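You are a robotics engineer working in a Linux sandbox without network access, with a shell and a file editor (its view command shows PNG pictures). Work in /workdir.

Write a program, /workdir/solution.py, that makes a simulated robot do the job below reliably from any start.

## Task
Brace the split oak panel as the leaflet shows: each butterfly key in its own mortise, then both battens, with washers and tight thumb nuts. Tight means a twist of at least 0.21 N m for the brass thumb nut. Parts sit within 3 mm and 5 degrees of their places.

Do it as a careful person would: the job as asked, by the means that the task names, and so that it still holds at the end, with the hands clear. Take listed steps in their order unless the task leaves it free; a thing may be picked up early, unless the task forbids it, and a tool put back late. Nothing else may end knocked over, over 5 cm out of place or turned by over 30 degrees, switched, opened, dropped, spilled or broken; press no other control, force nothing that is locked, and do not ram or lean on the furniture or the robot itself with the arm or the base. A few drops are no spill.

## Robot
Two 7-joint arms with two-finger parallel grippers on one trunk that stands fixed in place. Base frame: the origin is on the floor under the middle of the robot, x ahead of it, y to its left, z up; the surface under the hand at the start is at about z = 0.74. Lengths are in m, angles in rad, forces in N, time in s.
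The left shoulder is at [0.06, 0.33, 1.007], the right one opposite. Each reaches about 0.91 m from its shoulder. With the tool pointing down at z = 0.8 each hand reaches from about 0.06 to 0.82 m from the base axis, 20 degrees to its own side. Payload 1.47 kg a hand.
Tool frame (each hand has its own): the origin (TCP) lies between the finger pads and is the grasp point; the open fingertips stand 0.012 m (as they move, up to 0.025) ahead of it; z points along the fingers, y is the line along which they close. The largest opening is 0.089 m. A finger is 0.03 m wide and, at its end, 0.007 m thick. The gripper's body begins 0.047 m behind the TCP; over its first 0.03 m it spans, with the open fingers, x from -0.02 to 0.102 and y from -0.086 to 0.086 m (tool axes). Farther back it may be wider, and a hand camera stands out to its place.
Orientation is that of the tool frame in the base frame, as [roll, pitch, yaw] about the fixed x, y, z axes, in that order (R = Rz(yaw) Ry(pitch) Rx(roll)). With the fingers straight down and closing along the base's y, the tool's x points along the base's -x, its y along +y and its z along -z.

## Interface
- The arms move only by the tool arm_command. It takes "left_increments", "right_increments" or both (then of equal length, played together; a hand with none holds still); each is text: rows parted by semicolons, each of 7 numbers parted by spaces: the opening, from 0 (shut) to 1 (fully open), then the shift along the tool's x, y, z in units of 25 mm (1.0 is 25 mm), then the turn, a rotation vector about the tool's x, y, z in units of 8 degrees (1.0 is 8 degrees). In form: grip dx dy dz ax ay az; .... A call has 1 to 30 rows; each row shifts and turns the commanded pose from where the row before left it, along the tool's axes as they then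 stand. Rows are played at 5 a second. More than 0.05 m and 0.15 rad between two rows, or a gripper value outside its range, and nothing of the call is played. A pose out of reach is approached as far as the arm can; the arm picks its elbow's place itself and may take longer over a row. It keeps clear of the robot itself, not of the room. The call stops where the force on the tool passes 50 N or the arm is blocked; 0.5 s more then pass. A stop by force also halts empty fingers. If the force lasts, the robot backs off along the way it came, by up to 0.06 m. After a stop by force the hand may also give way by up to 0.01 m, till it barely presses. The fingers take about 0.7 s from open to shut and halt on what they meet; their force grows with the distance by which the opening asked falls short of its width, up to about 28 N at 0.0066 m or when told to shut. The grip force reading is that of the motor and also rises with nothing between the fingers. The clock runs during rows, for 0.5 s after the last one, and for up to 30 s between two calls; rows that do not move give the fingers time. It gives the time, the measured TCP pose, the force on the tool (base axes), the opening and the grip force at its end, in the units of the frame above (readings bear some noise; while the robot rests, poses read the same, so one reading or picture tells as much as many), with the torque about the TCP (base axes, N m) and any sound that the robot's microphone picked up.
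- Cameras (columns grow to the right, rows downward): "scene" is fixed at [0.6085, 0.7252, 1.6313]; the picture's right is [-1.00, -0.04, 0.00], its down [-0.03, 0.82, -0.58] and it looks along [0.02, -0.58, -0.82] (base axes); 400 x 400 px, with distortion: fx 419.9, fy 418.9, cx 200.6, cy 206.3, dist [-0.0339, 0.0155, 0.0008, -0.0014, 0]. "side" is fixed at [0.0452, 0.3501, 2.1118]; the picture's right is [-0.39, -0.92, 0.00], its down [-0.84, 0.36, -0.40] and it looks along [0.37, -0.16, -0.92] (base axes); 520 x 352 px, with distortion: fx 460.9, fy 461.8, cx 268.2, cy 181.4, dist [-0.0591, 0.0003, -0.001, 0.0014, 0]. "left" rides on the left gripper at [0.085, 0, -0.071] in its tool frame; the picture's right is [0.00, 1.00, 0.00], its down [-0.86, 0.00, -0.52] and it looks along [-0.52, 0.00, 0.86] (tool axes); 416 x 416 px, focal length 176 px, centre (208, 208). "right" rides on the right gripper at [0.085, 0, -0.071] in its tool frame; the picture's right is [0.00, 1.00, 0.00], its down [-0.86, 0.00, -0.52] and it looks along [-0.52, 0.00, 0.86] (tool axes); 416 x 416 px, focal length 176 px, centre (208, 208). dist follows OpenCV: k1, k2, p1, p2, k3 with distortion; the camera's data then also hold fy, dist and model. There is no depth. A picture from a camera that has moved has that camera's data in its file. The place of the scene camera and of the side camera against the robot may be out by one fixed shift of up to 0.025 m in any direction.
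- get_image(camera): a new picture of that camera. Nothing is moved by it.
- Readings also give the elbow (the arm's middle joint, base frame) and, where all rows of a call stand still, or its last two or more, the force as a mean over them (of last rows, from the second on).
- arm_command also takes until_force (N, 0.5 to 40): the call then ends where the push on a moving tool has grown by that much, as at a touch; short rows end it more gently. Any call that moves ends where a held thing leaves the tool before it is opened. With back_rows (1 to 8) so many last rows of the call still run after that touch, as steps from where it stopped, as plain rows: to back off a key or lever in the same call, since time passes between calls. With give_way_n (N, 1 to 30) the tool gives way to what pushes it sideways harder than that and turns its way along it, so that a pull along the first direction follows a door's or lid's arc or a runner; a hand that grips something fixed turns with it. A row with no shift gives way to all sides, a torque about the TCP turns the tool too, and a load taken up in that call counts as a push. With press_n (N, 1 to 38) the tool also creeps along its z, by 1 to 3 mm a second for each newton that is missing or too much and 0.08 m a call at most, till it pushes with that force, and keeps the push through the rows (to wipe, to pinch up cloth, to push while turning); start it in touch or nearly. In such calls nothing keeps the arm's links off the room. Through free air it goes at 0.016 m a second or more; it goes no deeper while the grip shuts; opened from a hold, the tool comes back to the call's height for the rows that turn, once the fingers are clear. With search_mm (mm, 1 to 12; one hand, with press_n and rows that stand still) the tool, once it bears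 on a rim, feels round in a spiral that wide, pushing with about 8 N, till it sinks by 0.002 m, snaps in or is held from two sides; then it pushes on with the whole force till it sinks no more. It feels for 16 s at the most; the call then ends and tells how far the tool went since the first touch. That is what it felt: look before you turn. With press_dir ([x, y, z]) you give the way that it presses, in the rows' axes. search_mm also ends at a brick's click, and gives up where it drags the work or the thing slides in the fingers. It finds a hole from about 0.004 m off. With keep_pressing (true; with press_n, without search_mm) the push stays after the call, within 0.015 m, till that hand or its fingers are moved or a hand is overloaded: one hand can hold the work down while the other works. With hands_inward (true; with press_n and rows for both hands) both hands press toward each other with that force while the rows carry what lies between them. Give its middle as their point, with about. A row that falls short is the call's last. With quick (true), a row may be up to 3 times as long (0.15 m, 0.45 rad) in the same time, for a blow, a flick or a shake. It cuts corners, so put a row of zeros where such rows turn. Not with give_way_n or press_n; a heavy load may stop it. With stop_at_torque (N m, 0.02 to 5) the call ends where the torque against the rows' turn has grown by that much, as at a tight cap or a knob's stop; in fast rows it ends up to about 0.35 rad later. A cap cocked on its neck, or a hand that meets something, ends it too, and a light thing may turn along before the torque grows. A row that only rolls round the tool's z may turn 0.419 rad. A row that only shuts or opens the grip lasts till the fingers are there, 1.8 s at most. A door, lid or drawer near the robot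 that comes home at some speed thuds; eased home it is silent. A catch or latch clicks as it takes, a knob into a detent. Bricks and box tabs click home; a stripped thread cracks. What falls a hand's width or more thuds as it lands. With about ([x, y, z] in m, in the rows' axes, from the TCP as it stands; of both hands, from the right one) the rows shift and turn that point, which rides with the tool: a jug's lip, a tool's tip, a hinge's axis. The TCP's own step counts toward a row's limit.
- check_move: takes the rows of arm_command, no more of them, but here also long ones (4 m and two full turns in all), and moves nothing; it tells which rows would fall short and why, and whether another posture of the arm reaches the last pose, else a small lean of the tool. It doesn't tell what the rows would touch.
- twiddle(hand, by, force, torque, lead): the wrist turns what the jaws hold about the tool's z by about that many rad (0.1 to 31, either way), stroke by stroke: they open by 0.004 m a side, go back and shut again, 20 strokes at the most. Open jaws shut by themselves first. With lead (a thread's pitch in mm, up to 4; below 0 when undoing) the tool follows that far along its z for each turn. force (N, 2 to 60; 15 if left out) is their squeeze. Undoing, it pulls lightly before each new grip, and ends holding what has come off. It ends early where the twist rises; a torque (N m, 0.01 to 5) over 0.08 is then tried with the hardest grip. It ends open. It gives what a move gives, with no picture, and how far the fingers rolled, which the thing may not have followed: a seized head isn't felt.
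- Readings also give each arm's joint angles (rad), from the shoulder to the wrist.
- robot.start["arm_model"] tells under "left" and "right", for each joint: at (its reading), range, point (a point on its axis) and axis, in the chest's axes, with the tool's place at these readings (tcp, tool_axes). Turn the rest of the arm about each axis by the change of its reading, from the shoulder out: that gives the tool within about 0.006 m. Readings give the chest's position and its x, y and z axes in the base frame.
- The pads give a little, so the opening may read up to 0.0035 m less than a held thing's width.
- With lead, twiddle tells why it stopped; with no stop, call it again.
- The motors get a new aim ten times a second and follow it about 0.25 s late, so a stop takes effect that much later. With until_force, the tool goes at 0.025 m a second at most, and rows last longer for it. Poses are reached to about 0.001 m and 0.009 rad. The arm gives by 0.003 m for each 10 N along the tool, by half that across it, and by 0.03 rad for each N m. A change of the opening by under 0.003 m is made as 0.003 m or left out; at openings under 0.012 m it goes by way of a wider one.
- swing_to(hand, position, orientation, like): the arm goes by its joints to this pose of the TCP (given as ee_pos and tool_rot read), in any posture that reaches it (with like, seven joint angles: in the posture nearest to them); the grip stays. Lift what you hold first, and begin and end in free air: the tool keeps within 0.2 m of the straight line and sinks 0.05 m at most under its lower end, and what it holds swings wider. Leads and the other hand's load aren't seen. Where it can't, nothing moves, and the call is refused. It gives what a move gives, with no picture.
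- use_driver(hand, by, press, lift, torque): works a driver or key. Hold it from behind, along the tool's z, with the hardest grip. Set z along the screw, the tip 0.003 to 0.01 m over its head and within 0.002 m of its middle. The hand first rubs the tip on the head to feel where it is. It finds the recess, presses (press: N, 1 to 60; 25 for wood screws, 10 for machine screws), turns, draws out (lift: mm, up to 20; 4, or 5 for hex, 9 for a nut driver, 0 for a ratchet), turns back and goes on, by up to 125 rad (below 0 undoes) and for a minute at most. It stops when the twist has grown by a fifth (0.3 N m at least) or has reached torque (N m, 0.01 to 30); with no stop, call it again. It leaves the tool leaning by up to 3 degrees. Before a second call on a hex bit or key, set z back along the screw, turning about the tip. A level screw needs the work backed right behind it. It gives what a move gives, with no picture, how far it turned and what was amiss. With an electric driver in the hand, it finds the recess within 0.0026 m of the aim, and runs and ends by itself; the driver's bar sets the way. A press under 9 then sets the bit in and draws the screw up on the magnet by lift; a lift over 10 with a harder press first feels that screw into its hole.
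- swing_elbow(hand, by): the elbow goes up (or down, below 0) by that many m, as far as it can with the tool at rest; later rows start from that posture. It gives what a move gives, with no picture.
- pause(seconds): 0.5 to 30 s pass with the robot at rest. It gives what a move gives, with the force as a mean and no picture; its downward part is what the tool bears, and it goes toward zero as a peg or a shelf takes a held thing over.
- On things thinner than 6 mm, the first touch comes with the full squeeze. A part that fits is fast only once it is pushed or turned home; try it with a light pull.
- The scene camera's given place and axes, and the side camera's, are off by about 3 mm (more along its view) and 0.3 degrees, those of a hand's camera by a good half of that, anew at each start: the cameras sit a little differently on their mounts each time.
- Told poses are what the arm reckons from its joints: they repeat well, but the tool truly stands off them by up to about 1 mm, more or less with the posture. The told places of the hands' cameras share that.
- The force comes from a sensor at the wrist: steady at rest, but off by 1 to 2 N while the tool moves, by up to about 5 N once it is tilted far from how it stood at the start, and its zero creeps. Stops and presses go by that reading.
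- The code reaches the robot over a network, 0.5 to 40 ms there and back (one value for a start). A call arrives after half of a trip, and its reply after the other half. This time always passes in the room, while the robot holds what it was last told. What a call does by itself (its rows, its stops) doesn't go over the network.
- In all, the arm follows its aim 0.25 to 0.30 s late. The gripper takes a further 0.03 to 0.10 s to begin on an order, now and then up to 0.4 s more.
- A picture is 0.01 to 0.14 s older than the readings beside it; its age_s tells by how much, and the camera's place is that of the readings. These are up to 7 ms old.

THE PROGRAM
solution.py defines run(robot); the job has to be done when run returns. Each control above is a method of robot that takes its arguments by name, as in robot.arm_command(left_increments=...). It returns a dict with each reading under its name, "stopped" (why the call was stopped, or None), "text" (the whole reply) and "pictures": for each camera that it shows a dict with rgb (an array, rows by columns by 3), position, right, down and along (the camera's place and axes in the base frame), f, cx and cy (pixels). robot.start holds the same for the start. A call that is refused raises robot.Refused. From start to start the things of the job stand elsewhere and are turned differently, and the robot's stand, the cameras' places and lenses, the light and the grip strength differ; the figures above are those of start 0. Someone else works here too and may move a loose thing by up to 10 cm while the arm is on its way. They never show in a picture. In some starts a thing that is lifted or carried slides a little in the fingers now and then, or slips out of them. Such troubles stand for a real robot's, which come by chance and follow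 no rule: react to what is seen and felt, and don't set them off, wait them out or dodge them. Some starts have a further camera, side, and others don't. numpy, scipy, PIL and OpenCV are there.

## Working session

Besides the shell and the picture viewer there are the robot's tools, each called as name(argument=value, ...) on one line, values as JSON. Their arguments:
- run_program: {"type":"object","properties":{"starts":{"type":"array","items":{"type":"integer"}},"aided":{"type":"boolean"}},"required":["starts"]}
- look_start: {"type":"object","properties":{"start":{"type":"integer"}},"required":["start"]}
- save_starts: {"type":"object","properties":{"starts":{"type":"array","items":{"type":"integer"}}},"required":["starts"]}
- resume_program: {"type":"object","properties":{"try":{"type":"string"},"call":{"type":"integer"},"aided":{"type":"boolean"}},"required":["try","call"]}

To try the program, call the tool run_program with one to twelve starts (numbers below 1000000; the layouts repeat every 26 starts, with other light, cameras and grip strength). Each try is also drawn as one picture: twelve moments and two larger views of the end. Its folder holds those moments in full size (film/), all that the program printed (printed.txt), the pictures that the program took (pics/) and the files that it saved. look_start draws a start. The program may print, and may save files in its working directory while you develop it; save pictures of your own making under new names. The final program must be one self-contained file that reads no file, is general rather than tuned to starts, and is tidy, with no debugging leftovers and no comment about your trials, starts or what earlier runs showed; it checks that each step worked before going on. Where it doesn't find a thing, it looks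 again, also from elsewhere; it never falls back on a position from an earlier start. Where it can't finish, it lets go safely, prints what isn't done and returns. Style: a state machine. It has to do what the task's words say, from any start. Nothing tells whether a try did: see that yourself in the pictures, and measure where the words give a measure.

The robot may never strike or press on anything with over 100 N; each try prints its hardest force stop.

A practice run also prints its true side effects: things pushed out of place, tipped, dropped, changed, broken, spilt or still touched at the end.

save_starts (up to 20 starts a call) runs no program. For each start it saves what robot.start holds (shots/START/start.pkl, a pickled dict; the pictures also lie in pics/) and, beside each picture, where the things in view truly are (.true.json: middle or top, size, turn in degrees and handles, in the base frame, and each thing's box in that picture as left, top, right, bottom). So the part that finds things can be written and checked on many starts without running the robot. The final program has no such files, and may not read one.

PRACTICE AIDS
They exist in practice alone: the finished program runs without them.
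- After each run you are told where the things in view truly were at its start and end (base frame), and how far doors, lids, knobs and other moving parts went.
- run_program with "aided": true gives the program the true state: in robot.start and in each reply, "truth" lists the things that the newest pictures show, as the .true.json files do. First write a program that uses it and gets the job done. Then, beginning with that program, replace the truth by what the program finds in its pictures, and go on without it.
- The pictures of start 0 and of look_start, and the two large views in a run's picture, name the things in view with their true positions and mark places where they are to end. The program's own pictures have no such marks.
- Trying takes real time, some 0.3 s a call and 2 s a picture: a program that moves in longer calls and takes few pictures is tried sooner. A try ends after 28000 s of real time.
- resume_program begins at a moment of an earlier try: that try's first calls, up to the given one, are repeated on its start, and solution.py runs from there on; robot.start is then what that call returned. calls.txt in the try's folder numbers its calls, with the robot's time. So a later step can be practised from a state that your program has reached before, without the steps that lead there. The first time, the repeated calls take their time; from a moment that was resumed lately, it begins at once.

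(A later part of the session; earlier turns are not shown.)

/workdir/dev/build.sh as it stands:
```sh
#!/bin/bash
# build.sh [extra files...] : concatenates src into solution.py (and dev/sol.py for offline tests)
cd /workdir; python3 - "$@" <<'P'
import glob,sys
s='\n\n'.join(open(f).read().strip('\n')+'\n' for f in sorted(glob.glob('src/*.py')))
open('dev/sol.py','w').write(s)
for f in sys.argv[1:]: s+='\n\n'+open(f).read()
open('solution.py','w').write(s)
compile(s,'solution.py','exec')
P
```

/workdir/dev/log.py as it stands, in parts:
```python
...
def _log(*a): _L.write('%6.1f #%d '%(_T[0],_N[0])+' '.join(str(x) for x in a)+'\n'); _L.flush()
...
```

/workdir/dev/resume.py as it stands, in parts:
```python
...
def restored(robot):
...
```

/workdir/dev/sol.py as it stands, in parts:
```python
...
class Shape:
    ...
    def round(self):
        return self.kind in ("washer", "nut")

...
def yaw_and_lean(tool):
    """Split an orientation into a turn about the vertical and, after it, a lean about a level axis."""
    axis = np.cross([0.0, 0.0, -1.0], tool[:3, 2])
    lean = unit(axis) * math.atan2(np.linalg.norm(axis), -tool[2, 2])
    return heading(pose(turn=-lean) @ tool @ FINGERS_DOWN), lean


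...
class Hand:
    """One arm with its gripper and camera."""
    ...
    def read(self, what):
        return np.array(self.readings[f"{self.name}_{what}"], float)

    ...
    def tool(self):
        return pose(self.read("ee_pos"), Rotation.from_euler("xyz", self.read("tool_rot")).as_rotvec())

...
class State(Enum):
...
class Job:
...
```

```bash
cd /workdir && sed -n 1,300p src/g_job.py
```

```text
# --------------------------------------------------------------------------- the job

class State(Enum):
    LOCATE = auto()         # find the panel and the leaflet
    CALIBRATE = auto()      # measure the panel and the hand cameras against each other
    SURVEY = auto()         # find the loose parts
    CHOOSE = auto()         # settle on the next part and the grip for it
    SEARCH = auto()         # look round for a part that is not where it should be
    INSPECT = auto()        # see from close by whether it lies at a likely spot, and how
    DRAG = auto()           # draw it out of a spot where the fingers cannot get round it
    PICK = auto()
    SET_DOWN = auto()       # lay the part where it can be gripped afresh
    FIT = auto()
    THREAD = auto()
    TIGHTEN = auto()
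    CHECK = auto()
    RECOVER = auto()
    FINISH = auto()
    DONE = auto()


FAMILIES = ((KEYS, 0.002), ((BATTEN,), 0.003), ((WASHER,), 0.002), ((NUT,), 0.002))     # with the cell to search by
SURVEY_SPOTS = {"left": ((0.15, -0.08), (0.15, 0.10), (0.22, 0.29), (0.04, 0.30), (-0.18, 0.28), (-0.19, 0.0)),
                "right": ((0.21, -0.28), (0.03, -0.29), (-0.18, -0.24))}     # from the panel's middle
LEAST_MATCH, LEAST_INSPECTED, LEAST_BETWEEN_FINGERS, LEAST_SEATED = 0.45, 0.25, 0.2, 0.4     # scores that count
MAX_SETBACKS, MAX_PICKS, MAX_SEARCH_ROUNDS = 12, 20, 4      # on the way to one place
STROKE, MAX_STROKES = 4.5, 14
DRAG_FORCE = 5.0
TWIST = 0.27                    # N m: what a nut is tightened with
PROOF_TWIST = TIGHT + 0.025     # and what it then has to stand


class Job:
    def __init__(self, robot):
        self.robot = robot
        readings = dict(robot.start)
        self.hands = {name: Hand(robot, name, readings) for name in SIDE}
        self.hand = self.hands["right"]     # the hand at work; the other waits at its side
        self.panel = self.leaflet = self.palette = self.odds = None
        self.bare = np.zeros((WORK_AREA.rows, WORK_AREA.columns), np.float32)
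        self.steps = leaflet_steps()
        self.loose = []                     # the parts that lie about
        self.part = self.grip = self.place = None
        self.sought = self.last_seen = None
        self.leads, self.failed_grips = [], []
        self.setbacks = self.picks = self.search_rounds = self.fit_tries = 0

    def run(self, state=State.LOCATE):
        while state is not State.DONE:
            try:
                state = getattr(self, state.name.lower())()
            except Setback as setback:
                print(f"{state.name.lower()}: {setback}")
                self.setbacks += 1
                state = (State.DONE if state is State.FINISH else
                         State.FINISH if self.setbacks > MAX_SETBACKS else State.RECOVER)

    # ----------------------------------------------------------------------- what is known

    @property
    def places(self):
        return [place for step in self.steps for place in step]

    @property
    def fitted(self):
        return [Part(place.shape, self.panel @ place.seat) for place in self.places if place.done]

    @property
    def open_mortises(self):
        return [place.shape for place in self.steps[0] if not place.done]

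    @property
    def next_places(self):
        """The open places of the leaflet's first unfinished step."""
        for step in self.steps:
            if not all(place.done for place in step):
                return [place for place in step if not place.done]
        return []

    def tick_off(self):
        self.place.done, self.last_seen = True, None
        self.setbacks = self.picks = 0

    def missing(self, shape):
        return (sum(place.shape is shape and not place.done for place in self.places)
                - sum(part.shape is shape for part in self.loose))

    def relief(self, but=None):
        parts = [part for part in self.loose if part is not but] + self.fitted
        return Relief(self.panel, self.leaflet, parts, self.bare)

    def table_only(self, view):
        bodies = [panel_corners(self.panel), panel_corners(self.panel, CRADLE_MARGIN)[4:]]
        bodies += [part.corners() for part in self.fitted]
        return view.without(bodies + ([] if self.leaflet is None else [leaflet_corners(self.leaflet)]))

    def credit(self, part):
        """A part's score, less for what round it is not this table's bare wood: other work lies close by."""
        rim, outward = along_edges(outline(part.shape), 0.0, 0.004)
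        return part.score * math.sqrt(WORK_AREA.values(self.bare, apply(part.frame, rim + 0.012 * outward)).mean())

    def silhouettes(self, views, shape):
        """Rates poses of a part in these views, leaving out the known things of its colour."""
        bodies = [part.corners(0.001) for part in self.loose + self.fitted if part.shape.kind == shape.kind]
        if shape is NUT:
            bodies += [apply(stud, box_corners((-0.003, 0.003), (-0.003, 0.003), (0.001, -0.012)))
                       for stud in studs(self.panel)]
        if self.leaflet is not None:
            bodies.append(leaflet_corners(self.leaflet))
        return Silhouettes([view.without(bodies) for view in views], shape, self.palette)

    def shows(self, views, part):
        return Silhouettes(views, part.shape, self.palette).rate(part.frame[None], 0.002)[0]

    # ----------------------------------------------------------------------- moving about

    def travel(self, goal, opening=None):
        width = self.hand.opening if opening is None else opening
        self.hand.go(*self.relief().route(self.hand, goal, width), opening=opening)
        self.hand.raise_elbow()
        self.hand.check_hold()

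    def park(self):
        """Take the hand to its side, and the arm back to its rest posture even if it cannot go straight there."""
        try:
            self.travel(self.hand.rest)
        except Setback:
            if not self.hand.wound_up:
                raise
            self.hand.feel(0.08, 12.0, shift=0.02)
        self.hand.swing_to_rest()

    def use(self, name):
        """Work with this hand from now on."""
        if self.hand.name != name or self.hand.wound_up:
            self.park()
        self.hand = self.hands[name]

    def approach(self, goal, opening):
        """Travel with an empty hand; an arm that is or gets wound up sets out afresh from its rest posture."""
        for _ in range(2):
            self.use(self.hand.name)
            self.travel(goal, opening)
            if not self.hand.wound_up:
                break

    def use_nearest(self, spot):
        self.use(min(SIDE, key=lambda name: distance(spot, SHOULDER[name]) - 0.06 * (name == self.hand.name)))

    def look_from(self, *tools):
        """Pictures from those of these poses that are in reach once they are raised clear of everything."""
        relief, gripper = self.relief(), np.vstack([finger_points(MAX_OPENING), BODY_POINTS])
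        views = []
        for tool in tools:
            tool = raised(tool, max(relief.headroom(tool, gripper), 0.0))
            if in_reach(self.hand.name, tool, slack=0.01) and relief.off_wall(apply(tool, gripper)) > 0.02:
                self.use(self.hand.name)
                self.travel(tool, MAX_OPENING)
                views.append(self.hand.look())
        return views

    def look_down(self, spot, height):
        return self.look_from(overhead(self.hand.name, spot, height))

    def look_all_round(self, aside):
        views = []
        for name in sorted(SIDE, key=lambda name: name != self.hand.name):
            self.use(name)
            views += self.look_from(*(overhead(name, self.panel[:2, 3] + spot + aside, 0.26)
                                      for spot in SURVEY_SPOTS[name]))
        return views

    # ----------------------------------------------------------------------- getting one's bearings

    def locate(self):
        if self.setbacks == 0:
            views = [View(self.robot.start["pictures"][name], hand.tool, hand.opening)
                     for name, hand in self.hands.items()]
        else:
            views = []
            for name, hand in self.hands.items():
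                hand.swing_to_rest()
                hand.go(overhead(name, (0.45 + 0.05 * (self.setbacks % 3), 0.1 + 0.1 * SIDE[name]), 0.42))
                views.append(hand.look())
                hand.go(hand.rest)
        for hand in self.hands.values():
            hand.swing_to_rest()
        panel = next((panel for panel in map(find_panel, views) if panel is not None), None)
        if panel is None:
            raise Setback("the panel is not to be seen")
        self.panel, self.leaflet = panel, find_leaflet(views, panel)
        return State.CALIBRATE

    def calibrate(self):
        for name in ("right", "left"):
            self.use(name)
            away = self.panel[:2, 3] - SHOULDER[name][:2]
            spot = SHOULDER[name][:2] + unit(away) * min(np.linalg.norm(away), 0.62)
            views = self.look_from(*(tool_pose((*spot, self.panel[2, 3] + 0.15), bearing(name, spot) + math.pi + turn)
                                     for turn in (-1.3, 0.0, 1.3)), overhead(name, spot, 0.25))
            result = calibrate(views, self.panel, self.open_mortises) if len(views) > 2 else None
            if result is None:
                raise Setback(f"the {name} camera's pictures of the panel do not agree")
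            self.hand.mount, self.panel = result
            self.hand.cast = oak_tint(views, self.panel)
        return State.SURVEY

    def survey(self):
        views = self.look_all_round(0.0)
        leaflet = find_leaflet(views, self.panel)
        self.leaflet = self.leaflet if leaflet is None else leaflet
        views = [self.table_only(view) for view in views]
        self.bare = bare_table(views, self.panel, WORK_AREA)
        found = [part for shapes, cell in FAMILIES
                 for part in match(views, shapes, Grid.around(self.panel[:2, 3] + [0.03, 0.0], 0.39, 0.48, cell))]
        found = [replace(part, score=self.credit(part)) for part in found]
        self.loose = sorted_out([part for part in found if part.score > LEAST_MATCH],
                                [place.shape for place in self.places])
        self.odds = stray_odds(self.relief(), self.panel, self.loose, [part for part in found if part.shape.round])
        self.palette = Palette()
        for view in views:
            self.palette.learn(view, self.loose)
        return State.CHOOSE

    # ----------------------------------------------------------------------- finding a part again

    def search(self):
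        """Gather the likeliest spots: first round where the part was last seen, then all over the table."""
        if self.leads:
            return State.INSPECT
        self.search_rounds += 1
        if self.search_rounds > MAX_SEARCH_ROUNDS:
            print(f"the {self.sought.name} is not to be found")
            return State.FINISH
        if self.last_seen is not None and self.search_rounds == 1:
            self.use_nearest(self.last_seen)
            outward = unit(self.last_seen - SHOULDER[self.hand.name][:2])
            views = self.look_from(*(overhead(self.hand.name, self.last_seen + by * outward, 0.28)
                                     for by in (0.0, -0.09)))
            grid = Grid.around(self.last_seen, 0.25, 0.25, 0.003)
        else:
            views = self.look_all_round(circle(0.08, 3)[self.search_rounds % 3] - [0.03, 0.0])
            grid = Grid.around(self.panel[:2, 3], 0.45, 0.58, 0.003)
        if views:
            self.leads = self.silhouettes(views, self.sought).spots(self.relief(), self.odds, grid)[:3]
        return State.SEARCH

    def inspect(self):
        spot = self.leads.pop(0)
        self.use_nearest(spot)
        name, height = self.hand.name, 0.16 if self.sought is BATTEN else 0.11
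        turns = np.array([-2.2, -0.75, 0.75, 2.2]) * math.copysign(1, -self.hand.turn)
        views = self.look_from(overhead(name, spot, 0.19), *(close_up(name, spot, height, turn) for turn in turns))
        relief, half, found = self.relief(), 0.025 + self.sought.length / 4, []
        for shape in {place.shape for place in self.next_places if len(views) > 1}:
            silhouettes = self.silhouettes(views, shape)
            found += [silhouettes.search(near, relief)
                      for near in silhouettes.spots(relief, self.odds, Grid.around(spot, half, half, 0.002))[:2]]
        for part in found:          # a key in its mortise hides a good third of its edges
            part.score *= 1.5 if any(place.has(part, self.panel) for place in self.steps[0]) else 1.0
        part = max(found, key=lambda part: part.score, default=None)
        if part is None or part.score < LEAST_INSPECTED:
            return State.SEARCH
        self.leads, self.search_rounds = [], 0
        if self.missing(part.shape) <= 0:       # this one has been moved too
            self.loose = [other for other in self.loose if other.shape is not part.shape]
        self.place = next((place for place in self.next_places if place.has(part, self.panel)), None)
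        if self.place is None:
            self.loose.append(part)
        elif part.shape is NUT:
            return State.THREAD
        else:
            self.tick_off()
        return State.CHOOSE

    # ----------------------------------------------------------------------- fetching a part

    def plan_grip(self, part, names=tuple(SIDE), but=None):
        places = [place for place in self.next_places if place.shape is part.shape]
        return GripPlanner(part, self.relief(but=but or part), places, self.panel, self.failed_grips).plan(names)

    def choose(self):
        if not self.next_places or self.picks >= MAX_PICKS:
            return State.FINISH
        wanted = [place.shape for place in self.next_places]
        self.sought = next((shape for shape in wanted if self.missing(shape) > 0), None)
        if self.sought:
            return State.SEARCH
        options = [(self.plan_grip(part), part) for part in self.loose if part.shape in wanted]
        options = [(grip.cost + 0.3 * (grip.hand != self.hand.name) - 20 * part.inspected, grip, part)
                   for grip, part in options if grip]
        if options:
            _, self.grip, self.part = min(options, key=lambda option: option[0])
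            return State.PICK
        self.part = max((part for part in self.loose if part.shape in wanted), key=lambda part: part.inspected)
        if self.part.inspected:
            return State.DRAG
        self.take_up()
        self.leads = [self.last_seen]
        return State.CHOOSE
```

```bash
cd /workdir && sed -n 300,580p src/g_job.py; cat src/c_panel.py
```

```text
        return State.CHOOSE

    def take_up(self):
        """From here on the part counts as missing, unless it is seen in its place or laid down again."""
        self.loose.remove(self.part)
        self.last_seen = self.part.position

    def drag(self):
        part = self.part
        self.picks += 1
        options = []
        for cost, name, tool, way in islice(drags(part, self.relief(but=part), self.failed_grips), 8):
            onward = self.plan_grip(replace(part, frame=pose(way) @ part.frame), but=part)
            options.append((cost + (onward.cost if onward else 10.0), name, tool, way))
        if not options:
            self.take_up()
            self.leads = [self.last_seen]
            raise Setback(f"there is no way to get at the {part.shape.name}")
        _, name, tool, way = min(options, key=lambda option: option[0])
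        self.failed_grips.append(tool)
        self.use(name)
        self.travel(raised(tool, 0.025), 0.0)
        self.take_up()
        if not self.hand.feel(-0.030, 3.0):
            raise Setback(f"the fingertips did not meet the {part.shape.name}")
        self.hand.press(DRAG_FORCE, way)
        self.hand.go(raised(self.hand.tool, 0.035))
        self.leads = [part.position + way[:2]]
        return State.CHOOSE

    def sighting(self, views, part):
        """The part as these views show it on the table near where it was last seen, or None."""
        half = part.shape.length / 2 + 0.025
        grid = Grid.around(part.position, half, half, 0.002 if part.shape is BATTEN else 0.001)
        found = match([self.table_only(view) for view in views], (part.shape,), grid)
        return next((other for other in found
                     if distance(other.position, part.position) < 0.015 and other.score > LEAST_MATCH), None)

    def pick(self):
        self.use(self.grip.hand)
        self.picks += 1
        hand, part, name = self.hand, self.part, self.part.shape.name
        if not part.inspected:
            seen = self.sighting(self.look_down(part.position, 0.19), part)
            part.frame = seen.frame if seen else part.frame
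            self.grip = seen and self.plan_grip(part, (hand.name,))
        grip = self.grip
        if grip:
            self.failed_grips.append(grip.tool)     # till it has worked
            self.approach(backed_off(grip.tool, HOVER), grip.opening)
        self.take_up()
        if not grip or not (part.inspected or self.shows([hand.look()], part) > LEAST_BETWEEN_FINGERS):
            raise Setback(f"the {name} does not lie as it did")
        hand.settle(backed_off(grip.tool, np.ptp(part.corners()[:, 2])), within=0.0006, tries=2)
        if hand.feel_to(grip.tool, 4.0):
            if hand.tool[2, 3] > grip.tool[2, 3] + 0.003:
                raise Setback(f"the fingers met something on their way down round the {name}")
            hand.go(backed_off(hand.tool, 0.001))
        hand.open_to(0.0)
        excess = hand.opening - grip.hold.width
        if excess < -0.004 or hand.opening > grip.opening - 0.003:
            raise Setback(f"the fingers closed to {hand.opening * 1000:.0f} mm, which is not the {name}")
        hand.held, hand.held_width = Part(part.shape, grip.hold.squared(part, hand.tool)), hand.opening
        hand.feel(0.012, 12.0)
        self.failed_grips.pop()
        self.place, self.fit_tries = grip.place if excess < 0.003 else None, 0
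        return State.FIT if self.place else State.SET_DOWN

    def landings(self, lean, spot, yaws):
        """The frames that the held part has on a spot of the table, with the tool leaning and turned so."""
        hand, held = self.hand, self.hand.held
        tool = FINGERS_DOWN @ pose(turn=lean)
        part = replace(held, frame=tool @ held.frame)
        fingers = apply(tool, finger_points(round(hand.held_width + RELEASE, 3)))
        foot = (*part.position, min(part.corners()[:, 2].min(), fingers[:, 2].min() - 0.0005))
        return [flat(*spot, yaw) @ pose(np.negative(foot)) @ part.frame for yaw in yaws]

    def plan_landing(self, lean):
        """The frame to lay the held part down in that best suits the next grip, or None."""
        hand, held, relief = self.hand, self.hand.held, self.relief()
        spots = [spot for room in (0.06, 0.035, 0.01) for spot in sorted(
            relief.free_spots(held.shape.length / 2 + room),
            key=lambda spot: distance(spot, hand.tool[:3, 3]) + distance(spot, self.panel[:3, 3]))[::2]
            if 0.3 < distance(spot, SHOULDER["left"]) < 0.66]
        options = []
        for spot in spots:
            frames = self.landings(lean, spot, np.radians(np.arange(0, 360, 30)))
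            for some in (frames[:4], frames[4:8], frames[8:]):
                cost, frame = best_landing(hand.name, held.frame, some, relief, hand.held_width + RELEASE)
                if frame is not None:
                    onward = self.plan_grip(levelled(lying(Part(held.shape, frame)), relief))
                    options.append((cost + (onward.cost if onward else 20.0) + 0.01 * len(options), frame))
            if len(options) >= 18:
                break
        return min(options, key=lambda option: option[0], default=(0.0, None))[1]

    def plain_landings(self):
        """Frames to lay the held part down in without turning the tool, the nearest first."""
        hand, held, relief = self.hand, self.hand.held, self.relief()
        spots = relief.free_spots(held.shape.length / 2 + 0.02)
        for spot in sorted(spots, key=lambda spot: distance(spot, hand.tool[:3, 3])):
            frame, = self.landings(np.zeros(3), spot, [yaw_and_lean(hand.tool)[0]])
            tool = frame @ np.linalg.inv(held.frame)
            if not (strain(hand.name, raised(tool, 0.1)) or relief.touches(tool, hand.held_width + RELEASE, 0.008)):
                yield frame

    def set_down(self):
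        """Lay the held part on the bare table, as near upright as the tool can lean it."""
        hand, held = self.hand, self.hand.held
        if hand.stalled:            # the arm cannot swing to its rest posture while it holds something
            hand.feel(0.08, 12.0, shift=0.02)
            hand.roll(hand.turn)
            frames = self.plain_landings()
        else:
            lean = righting(held.shape, held.frame)[1]
            frames = (self.plan_landing(share * lean) for share in (1.0, 0.85, 0.6, 0.0))
        frame = next((frame for frame in frames if frame is not None), None)
        if frame is None:
            raise Setback(f"there is no free spot for the {held.shape.name}")
        self.travel(raised(frame @ np.linalg.inv(held.frame), 0.018))
        hand.feel(-0.026, 3.0)
        part = Part(held.shape, hand.tool @ held.frame)
        self.let_go()
        if not self.part.inspected and part.tilt < 0.05 and self.fit_tries == 0:
            self.loose.append(Part(held.shape, flat(*part.position, TABLE_Z, heading(part.frame))))
        else:
            self.last_seen, self.leads = part.position, [part.position]
        return State.CHOOSE

    def let_go(self):
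        hand = self.hand
        hand.held = None
        hand.open_to(hand.opening + RELEASE)
        hand.go(backed_off(hand.tool, 0.035))

    # ----------------------------------------------------------------------- fitting it

    def measure_hold(self, view):
        """Fit the held part's frame to its edges in a picture. Flat pads leave it only a slide or a swing."""
        held = self.hand.held
        closing = np.abs(held.frame[1, :3])
        spread = (*np.array([0.002, 0.002, 0.0005]) * (1 - 0.85 * closing), *(0.004 + 0.016 * closing))
        fits = {slide: fit_pose([view], part_edges(held.shape), held.frame @ flat(0.0, 0.0, -slide), spread,
                                (5, 3, 2), in_hand=True) for slide in (0.0, 0.003, 0.006)}

        def merit(slide):       # a slide looks much like a shift to one side, of which there can be but little
            shift = np.linalg.inv(held.frame) @ fits[slide].frame[:, 3]
            return fits[slide].match - 0.2 * (slide > 0) - 0.15 * (math.hypot(*shift[:2]) / 0.002) ** 2

        fit = fits[max(fits, key=merit)]
        if fit.match < 0.5 or (held.shape is BATTEN and bore_error(view, view.tool @ held.frame) > 0.008):
            raise Setback(f"the {held.shape.name} has shifted in the fingers")
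        held.frame = fit.frame

    def measure_panel(self, views):
        """The panel's frame as the arm reckons it in this posture."""
        held = self.hand.held
        fitted = [part.corners(0.002) for part in self.fitted]
        views = [view.without(fitted + [Part(held.shape, view.tool @ held.frame).corners(0.002)]) for view in views]
        fit = fit_pose(views, panel_edges(self.open_mortises), self.panel,
                       (0.002, 0.002, 0.001, 0.002, 0.002, 0.01), (5, 3, 2), faint=0.6)
        if fit.match < 0.6:
            raise Setback("the panel is not where it was")
        self.panel = flat(*fit.frame[:2, 3], self.panel[2, 3], heading(fit.frame))

    def fit(self):
        hand, place, held = self.hand, self.place, self.hand.held
        self.fit_tries += 1
        _, frame = best_landing(hand.name, held.frame, same_ways(place.shape, self.panel @ place.seat),
                                self.relief(), hand.held_width + RELEASE)
        if frame is None:
            return State.SET_DOWN
        seat = np.linalg.inv(self.panel) @ frame

        def over_seat(height):
            return raised(self.panel @ seat @ np.linalg.inv(held.frame), height)

        def height():
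            return hand.tool[2, 3] - over_seat(0.0)[2, 3]

        self.travel(over_seat(place.entry + 0.035))
        views = [hand.look()]
        self.measure_hold(views[0])
        hand.go(over_seat(place.entry + 0.012))
        self.measure_panel(views + [hand.look()])
        hand.settle(over_seat(place.entry + 0.003))
        home = place.slide + (0.004 if place.shape is BATTEN else 0.002)    # a batten may have sagged in the fingers
        for _ in range(3):
            hand.feel(place.slide - height() - 0.003, 4.0, shift=0.003)
            if height() < home + 0.0005:
                break
            hand.press(10.0, search_mm=3)
        hand.press(10.0)
        hand.check_hold()
        if height() > home:
            raise Setback(f"the {place.name} stops {(height() - place.slide) * 1000:.0f} mm short")
        self.last_seen = frame[:2, 3]
        if place.shape is NUT:
            return State.THREAD
        self.let_go()
        return State.CHECK

    def around_nut(self, height, turn):
        """The upright pose that grips a nut this high over its seat, with the wrist turned so far."""
        x, y, z = (self.panel @ self.place.seat)[:3, 3]
        return tool_pose((x, y, z + height + 0.004 + fingertip(NUT.width)),
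                         bearing(self.hand.name, (x, y)) + math.pi + turn)

    def regrip_nut(self, height, turn):
        hand = self.hand
        hand.open_to(NUT.width + RELEASE)
        hand.roll(hand.turn - turn)
        hand.settle(tool_pose(self.around_nut(height, turn)[:3, 3], yaw_and_lean(hand.tool)[0]), within=0.0006, tries=1)
        hand.open_to(0.0)
        if abs(hand.opening - NUT.width) > 0.003:
            raise Setback(f"the {self.place.name} is not between the fingers")

    def thread(self):
        """Run the nut down its stud, stroke by stroke under a light push, till it begins to bind."""
        if not self.hand.held:
            self.use(min(SIDE, key=lambda name: self.place.price(name, self.panel)))
            self.travel(self.around_nut(0.03, STROKE / 2), NUT.width + RELEASE)
        self.hand.held = None
        for stroke in range(MAX_STROKES):
            sunk = stroke * STROKE / (2 * math.pi) * THREAD_PITCH_MM / 1000
            self.regrip_nut(max(self.place.slide - sunk, 0.0), STROKE / 2)
            if self.hand.roll(STROKE, press_n=4.0, stop_at_torque=0.1):
                return State.TIGHTEN
        raise Setback(f"the {self.place.name} does not take its thread")

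    def tighten(self):
        """Tighten the nut, and prove by the wrist's reading that it sits on its stud and stands the twist."""
        hand = self.hand
        for _ in range(4):
            self.regrip_nut(0.0, 0.0)
            hand.call("twiddle", hand=hand.name, by=3.0, force=25, torque=TWIST, lead=THREAD_PITCH_MM)
            unloaded = hand.twist
            self.regrip_nut(0.0, 0.0)
            if hand.twist_up_to(unloaded + PROOF_TWIST):
                self.tick_off()
                self.let_go()
                return State.CHOOSE
        raise Setback(f"the {self.place.name} does not get tight")

    def check(self):
        part = Part(self.place.shape, self.panel @ self.place.seat)
        if self.shows([self.hand.look(), *self.look_down(part.position, 0.20)], part) < LEAST_SEATED:
            raise Setback(f"the {self.place.name} is not to be seen in its place")
        self.tick_off()
        return State.CHOOSE

    # ----------------------------------------------------------------------- setbacks and the end

    def recover(self):
        hand = self.hand
        if self.palette is None:
            return State.LOCATE
        if hand.held:
            self.last_seen = Part(hand.held.shape, hand.tool @ hand.held.frame).position
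        low = hand.tool[2, 3] < self.panel[2, 3] + STUD_HEIGHT + 0.035
        if hand.holding and not (low and hand.feel(0.045, 20.0)):
            return State.FIT if self.place and self.fit_tries < 2 and not hand.stalled else State.SET_DOWN
        if low or hand.held:
            self.let_go()
        return State.CHOOSE

    def finish(self):
        for place in self.places:
            if not place.done:
                print(f"not done: the {place.name}")
        if self.hand.holding:
            self.hand.feel(TABLE_Z - self.hand.tool[2, 3], 3.0, shift=0.01)
        if self.panel is not None:
            self.let_go()
            self.park()
        return State.DONE


def run(robot):
    Job(robot).run()
# --------------------------------------------------------------------------- the panel

def panel_edges(open_mortises):
    """The panel's rim and its empty mortises, in a frame on the middle of its top."""
    points, normals = along_edges(rectangle(*PANEL_SIZE), 0.0, 0.006, margin=0.045)
    for key in open_mortises:
        more, outward = along_edges(mortise(key), 0.0, 0.005, margin=0.002)
        points, normals = np.vstack([points, more]), np.vstack([normals, -outward])
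    return Edges(points, normals, np.tile(UP, (len(points), 1)), 0.005)


def studs(panel):
    """A level frame on the top of each stud."""
    return [panel @ flat(sx * STUD_X, sy * STUD_Y, STUD_HEIGHT) for sy in (-1, 1) for sx in (1, -1)]


def find_panel(view):
    """Search a picture for the oak board with its four mortises; its frame, or None."""
    grid = Grid.around((0.60, 0.10), 0.50, 0.70, 0.004)
    z = TABLE_Z + PANEL_HEIGHT
    warmth, seen = view.from_above(view.rgb[..., 0] - view.rgb[..., 2], grid, z)
    low, high = np.percentile(warmth[seen], [40, 98])
    oak = np.where(seen, np.clip((warmth - (low + high) / 2) / (high - low) * 4, -1, 1), 0).astype(np.float32)
    patch = Grid.around((0, 0), 0.24, 0.24, grid.cell)
    guesses = []
    for yaw in np.radians(np.arange(-90, 90, 3)):
        template = patch.paint([turned(rectangle(*np.add(PANEL_SIZE, 0.07)), yaw)], -1.0)
        patch.paint([turned(rectangle(*PANEL_SIZE), yaw)], 1.0, template)
        patch.paint([turned(mortise(key), yaw) for key in KEYS], -1.0, template)
        _, score, _, (column, row) = cv2.minMaxLoc(cv2.filter2D(oak, -1, template, borderType=cv2.BORDER_CONSTANT))
        guesses.append((score, yaw, *grid.place(row, column)))
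    _, yaw, x, y = max(guesses)
    fits = [fit_pose([view], panel_edges(KEYS), flat(x, y, z, yaw + turn), (0.01, 0.01, 0.003, 0.004, 0.004, 0.05),
                     (6, 4, 2.5), faint=0.6) for turn in (0.0, math.pi)]
    best = max(fits, key=lambda fit: fit.match)
    if best.match < 0.8 or best.seen < 0.5:
        return None
    return flat(*best.frame[:2, 3], z, heading(best.frame))


def calibrate(views, panel, open_mortises):
    """Fit the camera's true mount and the panel's frame to pictures taken at different wrist angles."""
    edges = panel_edges(open_mortises)
    spread = np.array([0.003] * 3 + [0.006] * 3 + [0.01, 0.01, 0.0001, 0.05, 1.0])
    values = np.zeros(11)      # the mount's error, the panel's shift and turn, and how far edges look displaced

    def unpack(v):
        return CAMERA_MOUNT @ pose(v[:3], v[3:6]), panel @ flat(*v[6:10])

    for reach in (7, 4, 2.5):
        mount, frame = unpack(values)
        for view in views:
            view.mount = mount
        found = [find_edges(view, edges, frame, reach) for view in views]
        weights = np.concatenate([edge_weights(sharpness, 0.6) for _, _, sharpness in found])

        def residuals(v):
            mount, frame = unpack(v)
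            points = apply(frame, edges.points)
            return np.concatenate([np.sum((view.project(points, view.tool @ mount) - pixels) * across, axis=1)
                                   for view, (pixels, across, _) in zip(views, found)]) + v[10], weights

        values = solve(residuals, values, spread)
    errors = np.abs(residuals(values)[0][weights > 0])
    if len(errors) < 150 or np.median(errors) > 0.6:
        return None
    return unpack(values)


def oak_tint(views, panel):
    points = apply(panel, Grid.around((0, 0), 0.09, 0.16, 0.005).points(0.0).reshape(-1, 3))
    return np.median(np.vstack([view.sample(view.tint, view.project(points))[view.sees(points)] for view in views]),
                     axis=0)


def panel_corners(panel, margin=0.0):
    rim = rectangle(*np.add(PANEL_SIZE, 2 * margin))
    return apply(panel, np.vstack([at_height(rim, 0.0), at_height(rim, -PANEL_HEIGHT)]))


# --------------------------------------------------------------------------- the leaflet

def leaflet_corners(leaflet):
    """The leaflet stands like a tent; its frame lies mid-way along its front edge, x pointing into it."""
    width = (-LEAFLET_WIDTH / 2, LEAFLET_WIDTH / 2)
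    return apply(leaflet, np.vstack([box_corners((0.0, LEAFLET_DEPTH), width, (0.0,)),
                                     box_corners((LEAFLET_LEAN,), width, (LEAFLET_HEIGHT,))]))


def find_leaflet(views, panel):
    """Search for the long white edge where the leaflet meets the table; its frame, or None."""
    grid = Grid.around(panel[:2, 3], 0.5, 0.5, 0.003)
    total, count = 0.0, 0.01
    for view in views:
        light, seen = view.from_above(view.rgb[..., 2], grid, TABLE_Z)
        white = ramp(light / np.percentile(light[seen], 30), 1.8, 2.6)
        total, count = total + np.where(seen, 2 * white - 1, 0), count + seen
    white = (total / count).astype(np.float32)
    patch = Grid.around((0, 0), 0.27, 0.27, grid.cell)
    guesses = []
    for yaw in np.radians(np.arange(-30, 31)):
        front = patch.paint([turned(rectangle(0.03, LEAFLET_WIDTH + 0.08), yaw)])
        paper = patch.paint([turned(rectangle(0.015, LEAFLET_WIDTH) + [0.0075, 0.0], yaw)])
        template = paper / paper.sum() - front * (1 - paper) / np.sum(front * (1 - paper))
        _, score, _, (column, row) = cv2.minMaxLoc(cv2.filter2D(white, -1, template, borderType=cv2.BORDER_CONSTANT))
        guesses.append((score, yaw, *grid.place(row, column)))
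    score, yaw, x, y = max(guesses)
    return flat(x, y, TABLE_Z, yaw) @ flat(-grid.cell, 0.0, 0.0) if score > 1.0 else None
```

```bash
cd /workdir && cat dev/x_leaf.py; cat dev/resume.py; cat dev/log.py; ls runs | tail -15; sed -n 180,215p runs/034_start164/calls.txt | cut -c1-220
```

```text
_play=Hand.play
def _leaf(h): return [(t['name'],t['centre'],t['yaw'],t.get('tilt')) for t in h.readings.get('truth') or [] if 'leaflet' in t['name'] or 'card' in t['name']]
def _stepped(self,steps,**o):
    if o: return _play(self,steps,**o)
    for i in range(0,len(steps),2):
        r=_play(self,steps[i:i+2])
        y,l=yaw_and_lean(self.tool)
        _log('ROW',self.tool[:3,3]*1000,'yaw %.2f'%y,np.round(l*100)[:2],'w %.0f'%(self.opening*1000),'F',self.read('ft_force'),'elbow',self.read('elbow')*1000,_leaf(self))
        if r: return r
Hand.play=_stepped
def run(robot):
    J,s=restored(robot); J.hand.look(); _log([t['name'] for t in J.hand.readings['truth']])
    Job.inspect=lambda J: State.DONE
    J.run(s)
#!/usr/bin/env python3
# resume.py RUN CALL [STATE] [extra.py]: builds solution.py that takes up the job from a state dump
import sys,glob,base64,subprocess,zlib,gzip
run,call=sys.argv[1],int(sys.argv[2])
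f=(glob.glob(f'/workdir/runs/{run}/s_{call:04d}_{sys.argv[3] if len(sys.argv)>3 else 0}.pkl.gz') or sorted(glob.glob(f'/workdir/runs/{run}/s_{call:04d}_*.pkl.gz')))[-1]
state=sys.argv[3] if len(sys.argv)>3 else ''
import pickle; sys.path.insert(0,'/workdir/dev'); D=pickle.load(gzip.open(f,'rb'))
if D.get('odds') is None:
    import offline,cv2; D['odds']=cv2.imencode('.png',(offline.load(run,call).odds*200).astype('uint8'))[1]
blob=base64.b64encode(zlib.compress(pickle.dumps(D),9)).decode()
open('/workdir/dev/_resume.py','w').write(f'''
import base64 as _b64, zlib as _zl
def restored(robot):
    D=_pickle.loads(_zl.decompress(_b64.b64decode("{blob}")))
    shapes={{s.name:s for s in (*KEYS,BATTEN,WASHER,NUT)}}
    P=lambda p: p and Part(shapes[p[0]],p[1],0.9,p[2])
    for k,v in D['readings'].items(): robot.start.setdefault(k,v)
    J=Job(robot); _JOB[0]=J; _N[0]={call}
    J.panel,J.leaflet,J.bare=D['panel'],D['leaflet'],cv2.imdecode(D['bare'],0).astype(np.float32)/255
    J.loose=[P(p) for p in D['loose']]; J.odds=cv2.imdecode(D['odds'],0).astype(np.float32)/200
    J.palette=Palette(); J.palette.counts={{k:v.astype(np.float32) for k,v in D['palette'].items()}}
    J.last_seen,J.leads,J.failed_grips,J.fit_tries=D['last_seen'],D['leads'],D['failed'],D['fit_tries']
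    for p,d in zip(J.places,D['done']): p.done=d
    for n,(m,h,w,g,c) in D['hands'].items(): H=J.hands[n]; H.mount,H.held,H.held_width,H.grip,H.cast=m,P(h),w,g,c
    J.hand=J.hands[D['hand']]; J.part=P(D['part']); J.place=next((p for p in J.places if p.name==D['place']),None)
    return J,State[("{state}" or D['state']).upper()]
def run(robot):
    J,s=restored(robot); J.run(s)
''')
subprocess.run(['/workdir/dev/build.sh','dev/log.py','dev/_resume.py',*sys.argv[4:]],check=True)
print(f)
import pickle as _pickle, sys as _sys, re as _re, time as _time
np.set_printoptions(precision=1,suppress=True,linewidth=200)
_count=[0]; _L=open('log.txt','w'); _T=[0.0]; _N=[0]; _JOB=[None]; _SEEN={}
def _log(*a): _L.write('%6.1f #%d '%(_T[0],_N[0])+' '.join(str(x) for x in a)+'\n'); _L.flush()
_print=print
def print(*a): _print('%.0f'%_T[0],*[str(x)[:130] for x in a]); _log('PRINT',*a)
def _six(A,B):
    d=np.linalg.inv(A)@B; return np.r_[d[:3,3],Rotation.from_matrix(d[:3,:3]).as_rotvec()]*1000
def _state():
    f=_sys._getframe(1)
    while f and f.f_code.co_name.upper() not in State.__members__: f=f.f_back
    return f.f_code.co_name if f else 'x'
_look=Hand.look
def _logged_look(self):
    v=_look(self)
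    tag=_state()+('D' if _sys._getframe(1).f_code.co_name=='look_from' else '')
    J=_JOB[0]
    _pickle.dump(dict(png=cv2.imencode('.png',v.rgb.astype(np.uint8))[1],f=v.focal,cx=208.,cy=208.,tool=v.tool,opening=v.opening,mount=v.mount,cast=v.cast,hand=self.name,t=self.readings['t'],truth=self.readings.get('truth'),
        panel=J and J.panel,leaflet=J and J.leaflet,held=self.held and (self.held.shape.name,self.held.frame),place=J and J.place and J.place.name,done=J and [p.name for p in J.places if p.done],part=J and J.part and (J.part.shape.name,J.part.frame)),open('v_%03d_%s_%s.pkl'%(_count[0],self.name[0],tag),'wb'))
    _log('  look',_count[0],tag); v.number=_count[0]; _count[0]+=1
    return v
Hand.look=_logged_look
_call=Hand.call
def _logged_call(self,control,**k):
    j0=self.read('joint angles'); p0=self.tool; t0=self.readings['t']
    r=_call(self,control,**k); _N[0]+=1; _T[0]=self.readings['t']
    if control.startswith('swing'): _log('    SWING',self.name[0],control,np.round(j0,2).tolist(),'->',np.round(self.read('joint angles'),2).tolist(),'tool moved',_six(p0,self.tool)[:3],r['stopped'],'%.1fs'%(_T[0]-t0)); return r
    if control!='get_image':
        opt={a:b for a,b in k.items() if 'increments' not in a and a not in('press_dir','hand')}
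        if control=='arm_command' and _sys._getframe(2).f_code.co_name=='go' and _sys._getframe(2).f_locals.get('_') is not None: _log('    RETRY go from',p0[:3,3]*1000,'to',self.tool[:3,3]*1000,'goal',_sys._getframe(2).f_locals['goals'][-1][:3,3]*1000)
        short=_re.findall(r'fell short[^\n]*|[^\n]*(?:first touch|sound|rolled|search)[^\n]*',r['text'])
        if opt or r['stopped'] or short or _sys._getframe(2).f_code.co_name=='open_to':
            _log('   ',self.name[0],control[:7],opt,'pos',self.tool[:3,3]*1000,'w %.1f'%(self.opening*1000),'F',self.read('ft_force'),'Tz %.3f'%self.read('wrist_torque')[2],'yaw %.3f'%yaw_and_lean(self.tool)[0],'j7 %.2f'%self.turn,'STOP '+r['stopped'][:70] if r['stopped'] else '',[s[:160] for s in short] or '')
    return r
Hand.call=_logged_call
_fit_pose=fit_pose
def fit_pose(views,edges,frame,*a,**k):
    r=_fit_pose(views,edges,frame,*a,**k); n=_sys._getframe(1).f_code.co_name
    if n!='search': _log('  fit',n,_six(frame,r.frame),'match %.2f seen %.2f'%(r.match,r.seen))
    return r
def _parts(tr): return [(t['name'].split()[-1][:3]+t['name'][0],*[round(c*1000) for c in t['centre']],t['yaw'],t.get('tilt')) for t in tr or [] if any(k in t['name'] for k in('key','batten','washer','thumb'))]
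def _near(J,kind,at):
    return sorted([p for p in _parts(J.hand.readings.get('truth')) if p[0][:3]==kind[:3]],key=lambda p:np.linalg.norm(p[1:3]-np.array(at[:2])*1000))[:1]
def _pd(p): return '%s %s tilt %.0f yaw %.0f sc %.2f'%(p.shape.name,apply(p.frame,p.shape.middle)*1000,np.degrees(p.tilt),np.degrees(heading(p.frame)),p.score)
_search=Silhouettes.search
def _logged_search(self,spot,relief):
    p=_search(self,spot,relief); _log('  found',_pd(p),'truth',_near(_JOB[0],p.shape.kind,p.position)); return p
Silhouettes.search=_logged_search
_shows=Job.shows
def _logged_shows(self,views,part):
    r=_shows(self,views,part); _log('  shows %.2f'%r,part.shape.name,apply(part.frame,part.shape.middle)*1000,'truth',_near(self,part.shape.kind,part.position)); return r
Job.shows=_logged_shows
def _dump(J,name):
    P=lambda p: p and (p.shape.name,p.frame,p.inspected)
    _pickle.dump(dict(state=name,panel=J.panel,leaflet=J.leaflet,bare=cv2.imencode('.png',(J.bare*255).astype(np.uint8))[1],loose=[P(p) for p in J.loose],odds=None if J.odds is None else cv2.imencode('.png',(J.odds*200).astype(np.uint8))[1],done=[p.done for p in J.places],hand=J.hand and J.hand.name,
        palette=J.palette and {k:v.astype(np.uint16) for k,v in J.palette.counts.items()},last_seen=J.last_seen,leads=J.leads,failed=J.failed_grips,fit_tries=J.fit_tries,
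        hands={n:(h.mount,P(h.held),h.held_width,h.grip,h.cast) for n,h in J.hands.items()},part=P(J.part),place=J.place and J.place.name,readings={k:v for k,v in J.hands['left'].readings.items() if k.startswith(('left_','right_'))}),__import__('gzip').open('s_%04d_%s.pkl.gz'%(_N[0],name),'wb',1))
def _gd(g,part):
    yaw,lean=yaw_and_lean(g.tool); l=lean@g.tool[:3,:3]; h=g.hold.squared(part,g.tool); p=apply(h,np.array(g.hold.point))
    ax=(part.frame[:3,:3]@g.hold.axis)@g.tool[:3,:3]
    return f'{g.hand[0]} w{g.hold.width*1000:.0f} t{l[1]:.2f} r{l[0]:.2f} skew{np.arccos(min(ax[1],1)):.2f} u{p[0]*1000:.0f} d{(fingertip(g.hold.width)-p[2])*1000:.1f} o{(g.opening-g.hold.width)*1000:.0f} c{g.cost:.2f} {g.place.name if g.place else "STAGE"}'
def _wrap(name):
    f=getattr(Job,name)
    def g(self,*a,**k):
        _JOB[0]=self; c0=_time.process_time()
        if name in('recover','thread','choose','set_down'): _dump(self,name)
        _log(name.upper(),self.hand and self.hand.name,self.place.name if name in('fit','tighten','check') else '')
        try: r=f(self,*a,**k)
        finally:
            if name=='pick' and self.grip: _log('  grip',_pd(self.part),_gd(self.grip,self.part))
        if name=='survey': _log('  loose',[(p.shape.name[:7],*np.round(p.position,3).tolist(),round(float(p.score),2)) for p in self.loose])
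        if name=='calibrate': _log('  panel',self.panel[:3,3]*1000)
        if name=='search': _log('  leads',np.array(self.leads)*1000 if not self.leads else [(l*1000).round().tolist() for l in self.leads])
        if _time.process_time()-c0>8: _log('  CPU %.0f'%(_time.process_time()-c0))
        return r
    setattr(Job,name,g)
for _s in State:
    if _s is not State.DONE: _wrap(_s.name.lower())
_sighting=Job.sighting
def _logged_sighting(self,view,part):
    r=_sighting(self,view,part); _log('  sight',part.shape.name,r and ('%.2f'%r.score,(r.position-part.position)*1000)); return r
Job.sighting=_logged_sighting
_settle=Hand.settle
def _logged_settle(self,goal,**k):
    _settle(self,goal,**k); _log('  settled',(self.tool[:3,3]-goal[:3,3])*1000,_six(goal,self.tool)[3:],'goal',goal[:3,3]*1000)
Hand.settle=_logged_settle
_go=Hand.go
def _logged_go(self,*goals,**k):
    try: _go(self,*goals,**k)
    except Setback:
        _log('  MISS',self.name,'at',self.tool[:3,3]*1000,'goal',goals[-1][:3,3]*1000,'miss %.3f %.2f'%self.miss(goals[-1]),'span %.3f turn %.2f'%wrist(self.name,goals[-1]),self.read('joint angles').round(2).tolist(),'|',' '.join(l for l in self.readings['text'].split('\n') if not _re.match(r'(left|right|chest|t:)',l))[:300]); raise
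Hand.go=_logged_go
_tw=Hand.twist_up_to
def _logged_tw(self,twist):
    seen=[]; play=self.play
    def p(*a,**k): r=play(*a,**k); seen.append(round(self.twist*100)); return r
    self.play=p
    try: r=_tw(self,twist)
    finally: del self.play
    _log('  PROOF',r,'%.3f'%twist,seen); return r
Hand.twist_up_to=_logged_tw
_plan_landing=Job.plan_landing
def _logged_landing(self,lean):
    r=_plan_landing(self,lean); _log('  landing lean',np.round(lean,2).tolist(),r is not None and _pd(Part(self.hand.held.shape,r))); return r
Job.plan_landing=_logged_landing
032_start165
033_start0
034_start163
034_start164
034_start166
034_start167
034_start168
034_start169
034_start170
034_start171
034_start172
034_start173
034_start174
034_start175
035_start164
180 310.7 s get_image
181 315.4 s arm_command
182 316.5 s swing_elbow
183 316.5 s get_image
184 320.1 s arm_command
185 320.1 s get_image
186 323.9 s arm_command
187 324.9 s swing_elbow
188 324.9 s get_image
189 328.7 s arm_command
190 330.0 s swing_elbow
191 330.0 s get_image
192 338.5 s arm_command
193 339.4 s arm_command
194 340.2 s arm_command
195 341.9 s arm_command
196 343.1 s arm_command
197 344.5 s arm_command
198 345.6 s arm_command
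199 346.5 s arm_command
200 350.1 s arm_command
201 350.1 s get_image
202 351.7 s arm_command
203 351.7 s get_image
204 353.7 s arm_command
205 353.7 s get_image
206 359.1 s arm_command
207 360.2 s swing_elbow
208 360.2 s get_image
209 364.0 s arm_command
210 364.0 s get_image
211 367.8 s arm_command
212 368.9 s swing_elbow
213 368.9 s get_image
214 372.5 s arm_command
215 373.5 s swing_elbow
```

```bash
cd /workdir && ls runs/034_start164/s_01[7-9]* runs/034_start164/s_02[0-1]*; dev/lg 034_start164 325 355 220; head -c 1500 runs/035_start164/log.txt
```

```text
runs/034_start164/s_0174_choose.pkl.gz
runs/034_start164/s_0178_choose.pkl.gz
runs/034_start164/s_0191_choose.pkl.gz
runs/034_start164/s_0196_recover.pkl.gz
runs/034_start164/s_0199_choose.pkl.gz
runs/034_start164/s_0216_choose.pkl.gz
 330.0 #190     SWING r swing_elbow [-0.17, 1.06, 0.52, 1.16, -0.8, 0.48, -1.77] -> [0.04, 0.98, 0.17, 1.2, -0.29, 0.37, -2.03] tool moved [0.1 0.5 0.3] None 1.3s
 330.0 #191   found small key [ 903.1 -174.9  751. ] tilt 0 yaw -12 sc 0.49 truth []
 330.0 #191 CHOOSE right 
 330.0 #191 PICK right 
 340.2 #194   settled [0.4 0.1 0.4] [ 3.4 -1.   4.1] goal [ 892.3 -175.3  796.2]
 341.9 #195     r arm_com {'until_force': 4.0} pos [ 892.7 -174.9  773.9] w 41.5 F [-0.8  0.2  0.6] Tz -0.040 yaw -3.103 j7 -0.24  
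 343.1 #196     r arm_com {} pos [ 894.2 -174.9  780.3] w 13.6 F [-0.6 -0.1  5.5] Tz -0.100 yaw -3.104 j7 -0.24  
 343.1 #196   grip small key [ 903.1 -174.9  751. ] tilt 0 yaw -12 sc 0.49 r w18 t0.80 r-0.00 skew0.25 u-7 d3.6 o24 c4.76 STAGE
 343.1 #196 PRINT pick: the fingers closed to 14 mm, which is not the small key
 343.1 #196 RECOVER right 
 344.5 #197     r arm_com {} pos [ 894.  -174.9  780.1] w 23.5 F [-0.8  0.6  0.8] Tz -0.090 yaw -3.104 j7 -0.24  
 346.5 #199     RETRY go from [ 893.4 -174.8  809.4] to [ 894.  -175.2  814.6] goal [ 894.  -174.9  815.1]
 346.5 #199 CHOOSE right 
 346.5 #199 SEARCH right 
 351.7 #203   leads [[893.0, -179.0], [842.0, -200.0], [710.0, -209.0]]
 351.7 #203 SEARCH right 
 351.7 #203   leads [[893.0, -179.0], [842.0, -200.0], [710.0, -209.0]]
 351.7 #203 INSPECT right 
 330.0 #192   look 0 x
 330.0 #192 ['small butterfly key', 'large butterfly key', 'medium butterfly key', 'extra large butterfly key', 'pale batten', 'pale batten', 'thick white washer', 'thick white washer', 'thick white washer', 'thick white washer', 'brass thumb nut', 'brass thumb nut', 'brass thumb nut', 'brass thumb nut', 'leaflet', 'gilt capital']
 330.0 #192 CHOOSE right 
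 330.0 #192 PICK right 
 332.0 #193 ROW [ 847.5 -201.7  910.4] yaw -0.78 [  9. -59.] w 42 F [-0.5 -0.1  0.3] elbow [ 317.1 -313.1 1156.1] [('leaflet', [0.869, 0.105, 0.873], -90.0, 0)]
 333.1 #194 ROW [ 848.1 -201.9  987.1] yaw -0.78 [  9. -59.] w 42 F [-0.4  0.5  0.7] elbow [ 307.9 -312.1 1171.1] [('leaflet', [0.869, 0.105, 0.873], -90.0, 0)]
 334.4 #195 ROW [ 850.3 -200.3 1025.4] yaw -0.91 [  9. -60.] w 42 F [-0.6  0.2  0.8] elbow [ 305.9 -308.  1172.9] [('leaflet', [0.869, 0.105, 0.873], -90.0, 0)]
 335.4 #196 ROW [ 855.8 -198.3 1025.5] yaw -1.17 [  8. -62.] w 42 F [-0.5 -0.1  0.1] elbow [ 307.9 -301.  1169.1] [('leaflet', [0.869, 0.105, 0.873], -90.0, 0)]
 336.4 #197 ROW [ 860.7 -194.4 1025.1] yaw -1.43 [  7. -65.] w 42 F [-1.1  0.   0.5] elbow [ 309.1 -295.  1167.1] [('leaflet', [0.869, 0.105, 0.873], -90.0, 0)]
 337.4 #198 ROW [ 866.  -191.5 1025.5] yaw -1.69 [  7. -67.] w 42 F [-0.6 -0.1  0.7] elbow [ 309.9 -290.3 1164.2] [('leaflet', [0.869, 0.105, 0.873], -90.0, 0)]
 338.3 #199 ROW [ 870.7 -188.8 1026. ] yaw -1.95 [  6. -69.] w 42 F [-1.1  0.2  1.1] elbow [ 312.  -283.1 1158.9] [('leaflet', [
```

```bash
cd /workdir && cat > dev/x_leaf2.py <<'E'
_c2=Hand.call
def _leaf(h): return [(t['centre'],t['yaw'],t.get('tilt')) for t in h.readings.get('truth') or [] if 'leaflet' in t['name']]
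def _c3(self,control,**k):
    r=_c2(self,control,**k)
    y,l=yaw_and_lean(self.tool)
    _log('CALL',control,self.tool[:3,3]*1000,'yaw %.2f'%y,np.round(l*100)[:2],'w %.0f'%(self.opening*1000),'F',self.read('ft_force'),'elbow',self.read('elbow')*1000,_leaf(self))
    return r
Hand.call=_c3
def run(robot):
    J,s=restored(robot)
    Job.inspect=lambda J: State.DONE
    J.run(s)
E
python3 dev/resume.py 034_start164 191 choose dev/x_leaf2.py
```

```text
/workdir/runs/034_start164/s_0191_choose.pkl.gz
```

resume_program(try="034_start164", call=191, aided=true)

```text
start 164: the program ran to its end; ended at 369 s after 18 calls; force stops 0; side effects: none; picture: runs/036_start164/film.png
truly, at the start (base frame, m): small butterfly key middle [0.828, -0.168, 0.751], turned 79.0 degrees; large butterfly key middle [0.664, 0.422, 0.751], turned -142.0 degrees; medium butterfly key middle [0.818, 0.461, 0.751], turned 94.0 degrees; extra large butterfly key middle [0.661, -0.213, 0.751], turned -1.0 degrees; pale batten middle [0.482, 0.349, 0.749], turned -77.0 degrees; pale batten middle [0.434, -0.127, 0.749], turned -95.0 degrees; thick white washer middle [0.714, 0.185, 0.744], turned -99.0 degrees; thick white washer middle [0.46, 0.446, 0.744], turned 176.0 degrees; thick white washer middle [0.729, 0.14, 0.744], turned 4.0 degrees; thick white washer middle [0.73, 0.237, 0.744], turned -177.0 degrees; brass thumb nut middle [0.325, 0.27, 0.748], turned -130.0 degrees; brass thumb nut middle [0.747, 0.456, 0.748], turned 69.0 degrees; brass thumb nut middle [0.621, -0.117, 0.748], turned 175.0 degrees; brass thumb nut middle [0.707, -0.059, 0.748], turned 110.0 degrees; gilt capital middle [0.384, -0.288, 0.748], turned -90.0 degrees; gilt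 capital middle [0.444, -0.288, 0.748], turned -90.0 degrees
truly, at the end (base frame, m): small butterfly key middle [0.347, 0.024, 0.75], turned 146.0 degrees; large butterfly key middle [0.564, 0.153, 0.772], turned 90.0 degrees; medium butterfly key middle [0.564, 0.094, 0.772], turned -90.0 degrees; extra large butterfly key middle [0.564, -0.013, 0.772], turned 90.0 degrees; pale batten middle [0.482, 0.349, 0.749], turned -77.0 degrees; pale batten middle [0.434, -0.127, 0.749], turned -95.0 degrees; thick white washer middle [0.714, 0.185, 0.744], turned -99.0 degrees; thick white washer middle [0.46, 0.446, 0.744], turned 176.0 degrees; thick white washer middle [0.729, 0.14, 0.744], turned 4.0 degrees; thick white washer middle [0.73, 0.237, 0.744], turned -177.0 degrees; brass thumb nut middle [0.325, 0.27, 0.748], turned -130.0 degrees; brass thumb nut middle [0.747, 0.456, 0.748], turned 69.0 degrees; brass thumb nut middle [0.621, -0.117, 0.748], turned 175.0 degrees; brass thumb nut middle [0.707, -0.059, 0.748], turned 110.0 degrees; gilt gable middle [0.349, -0.55, 0.767], turned -90.0 degrees; red column middle [0.414, -0.41, 0.79], turned -90.0 degrees
352 set_down: the small key slipped from the right hand
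```

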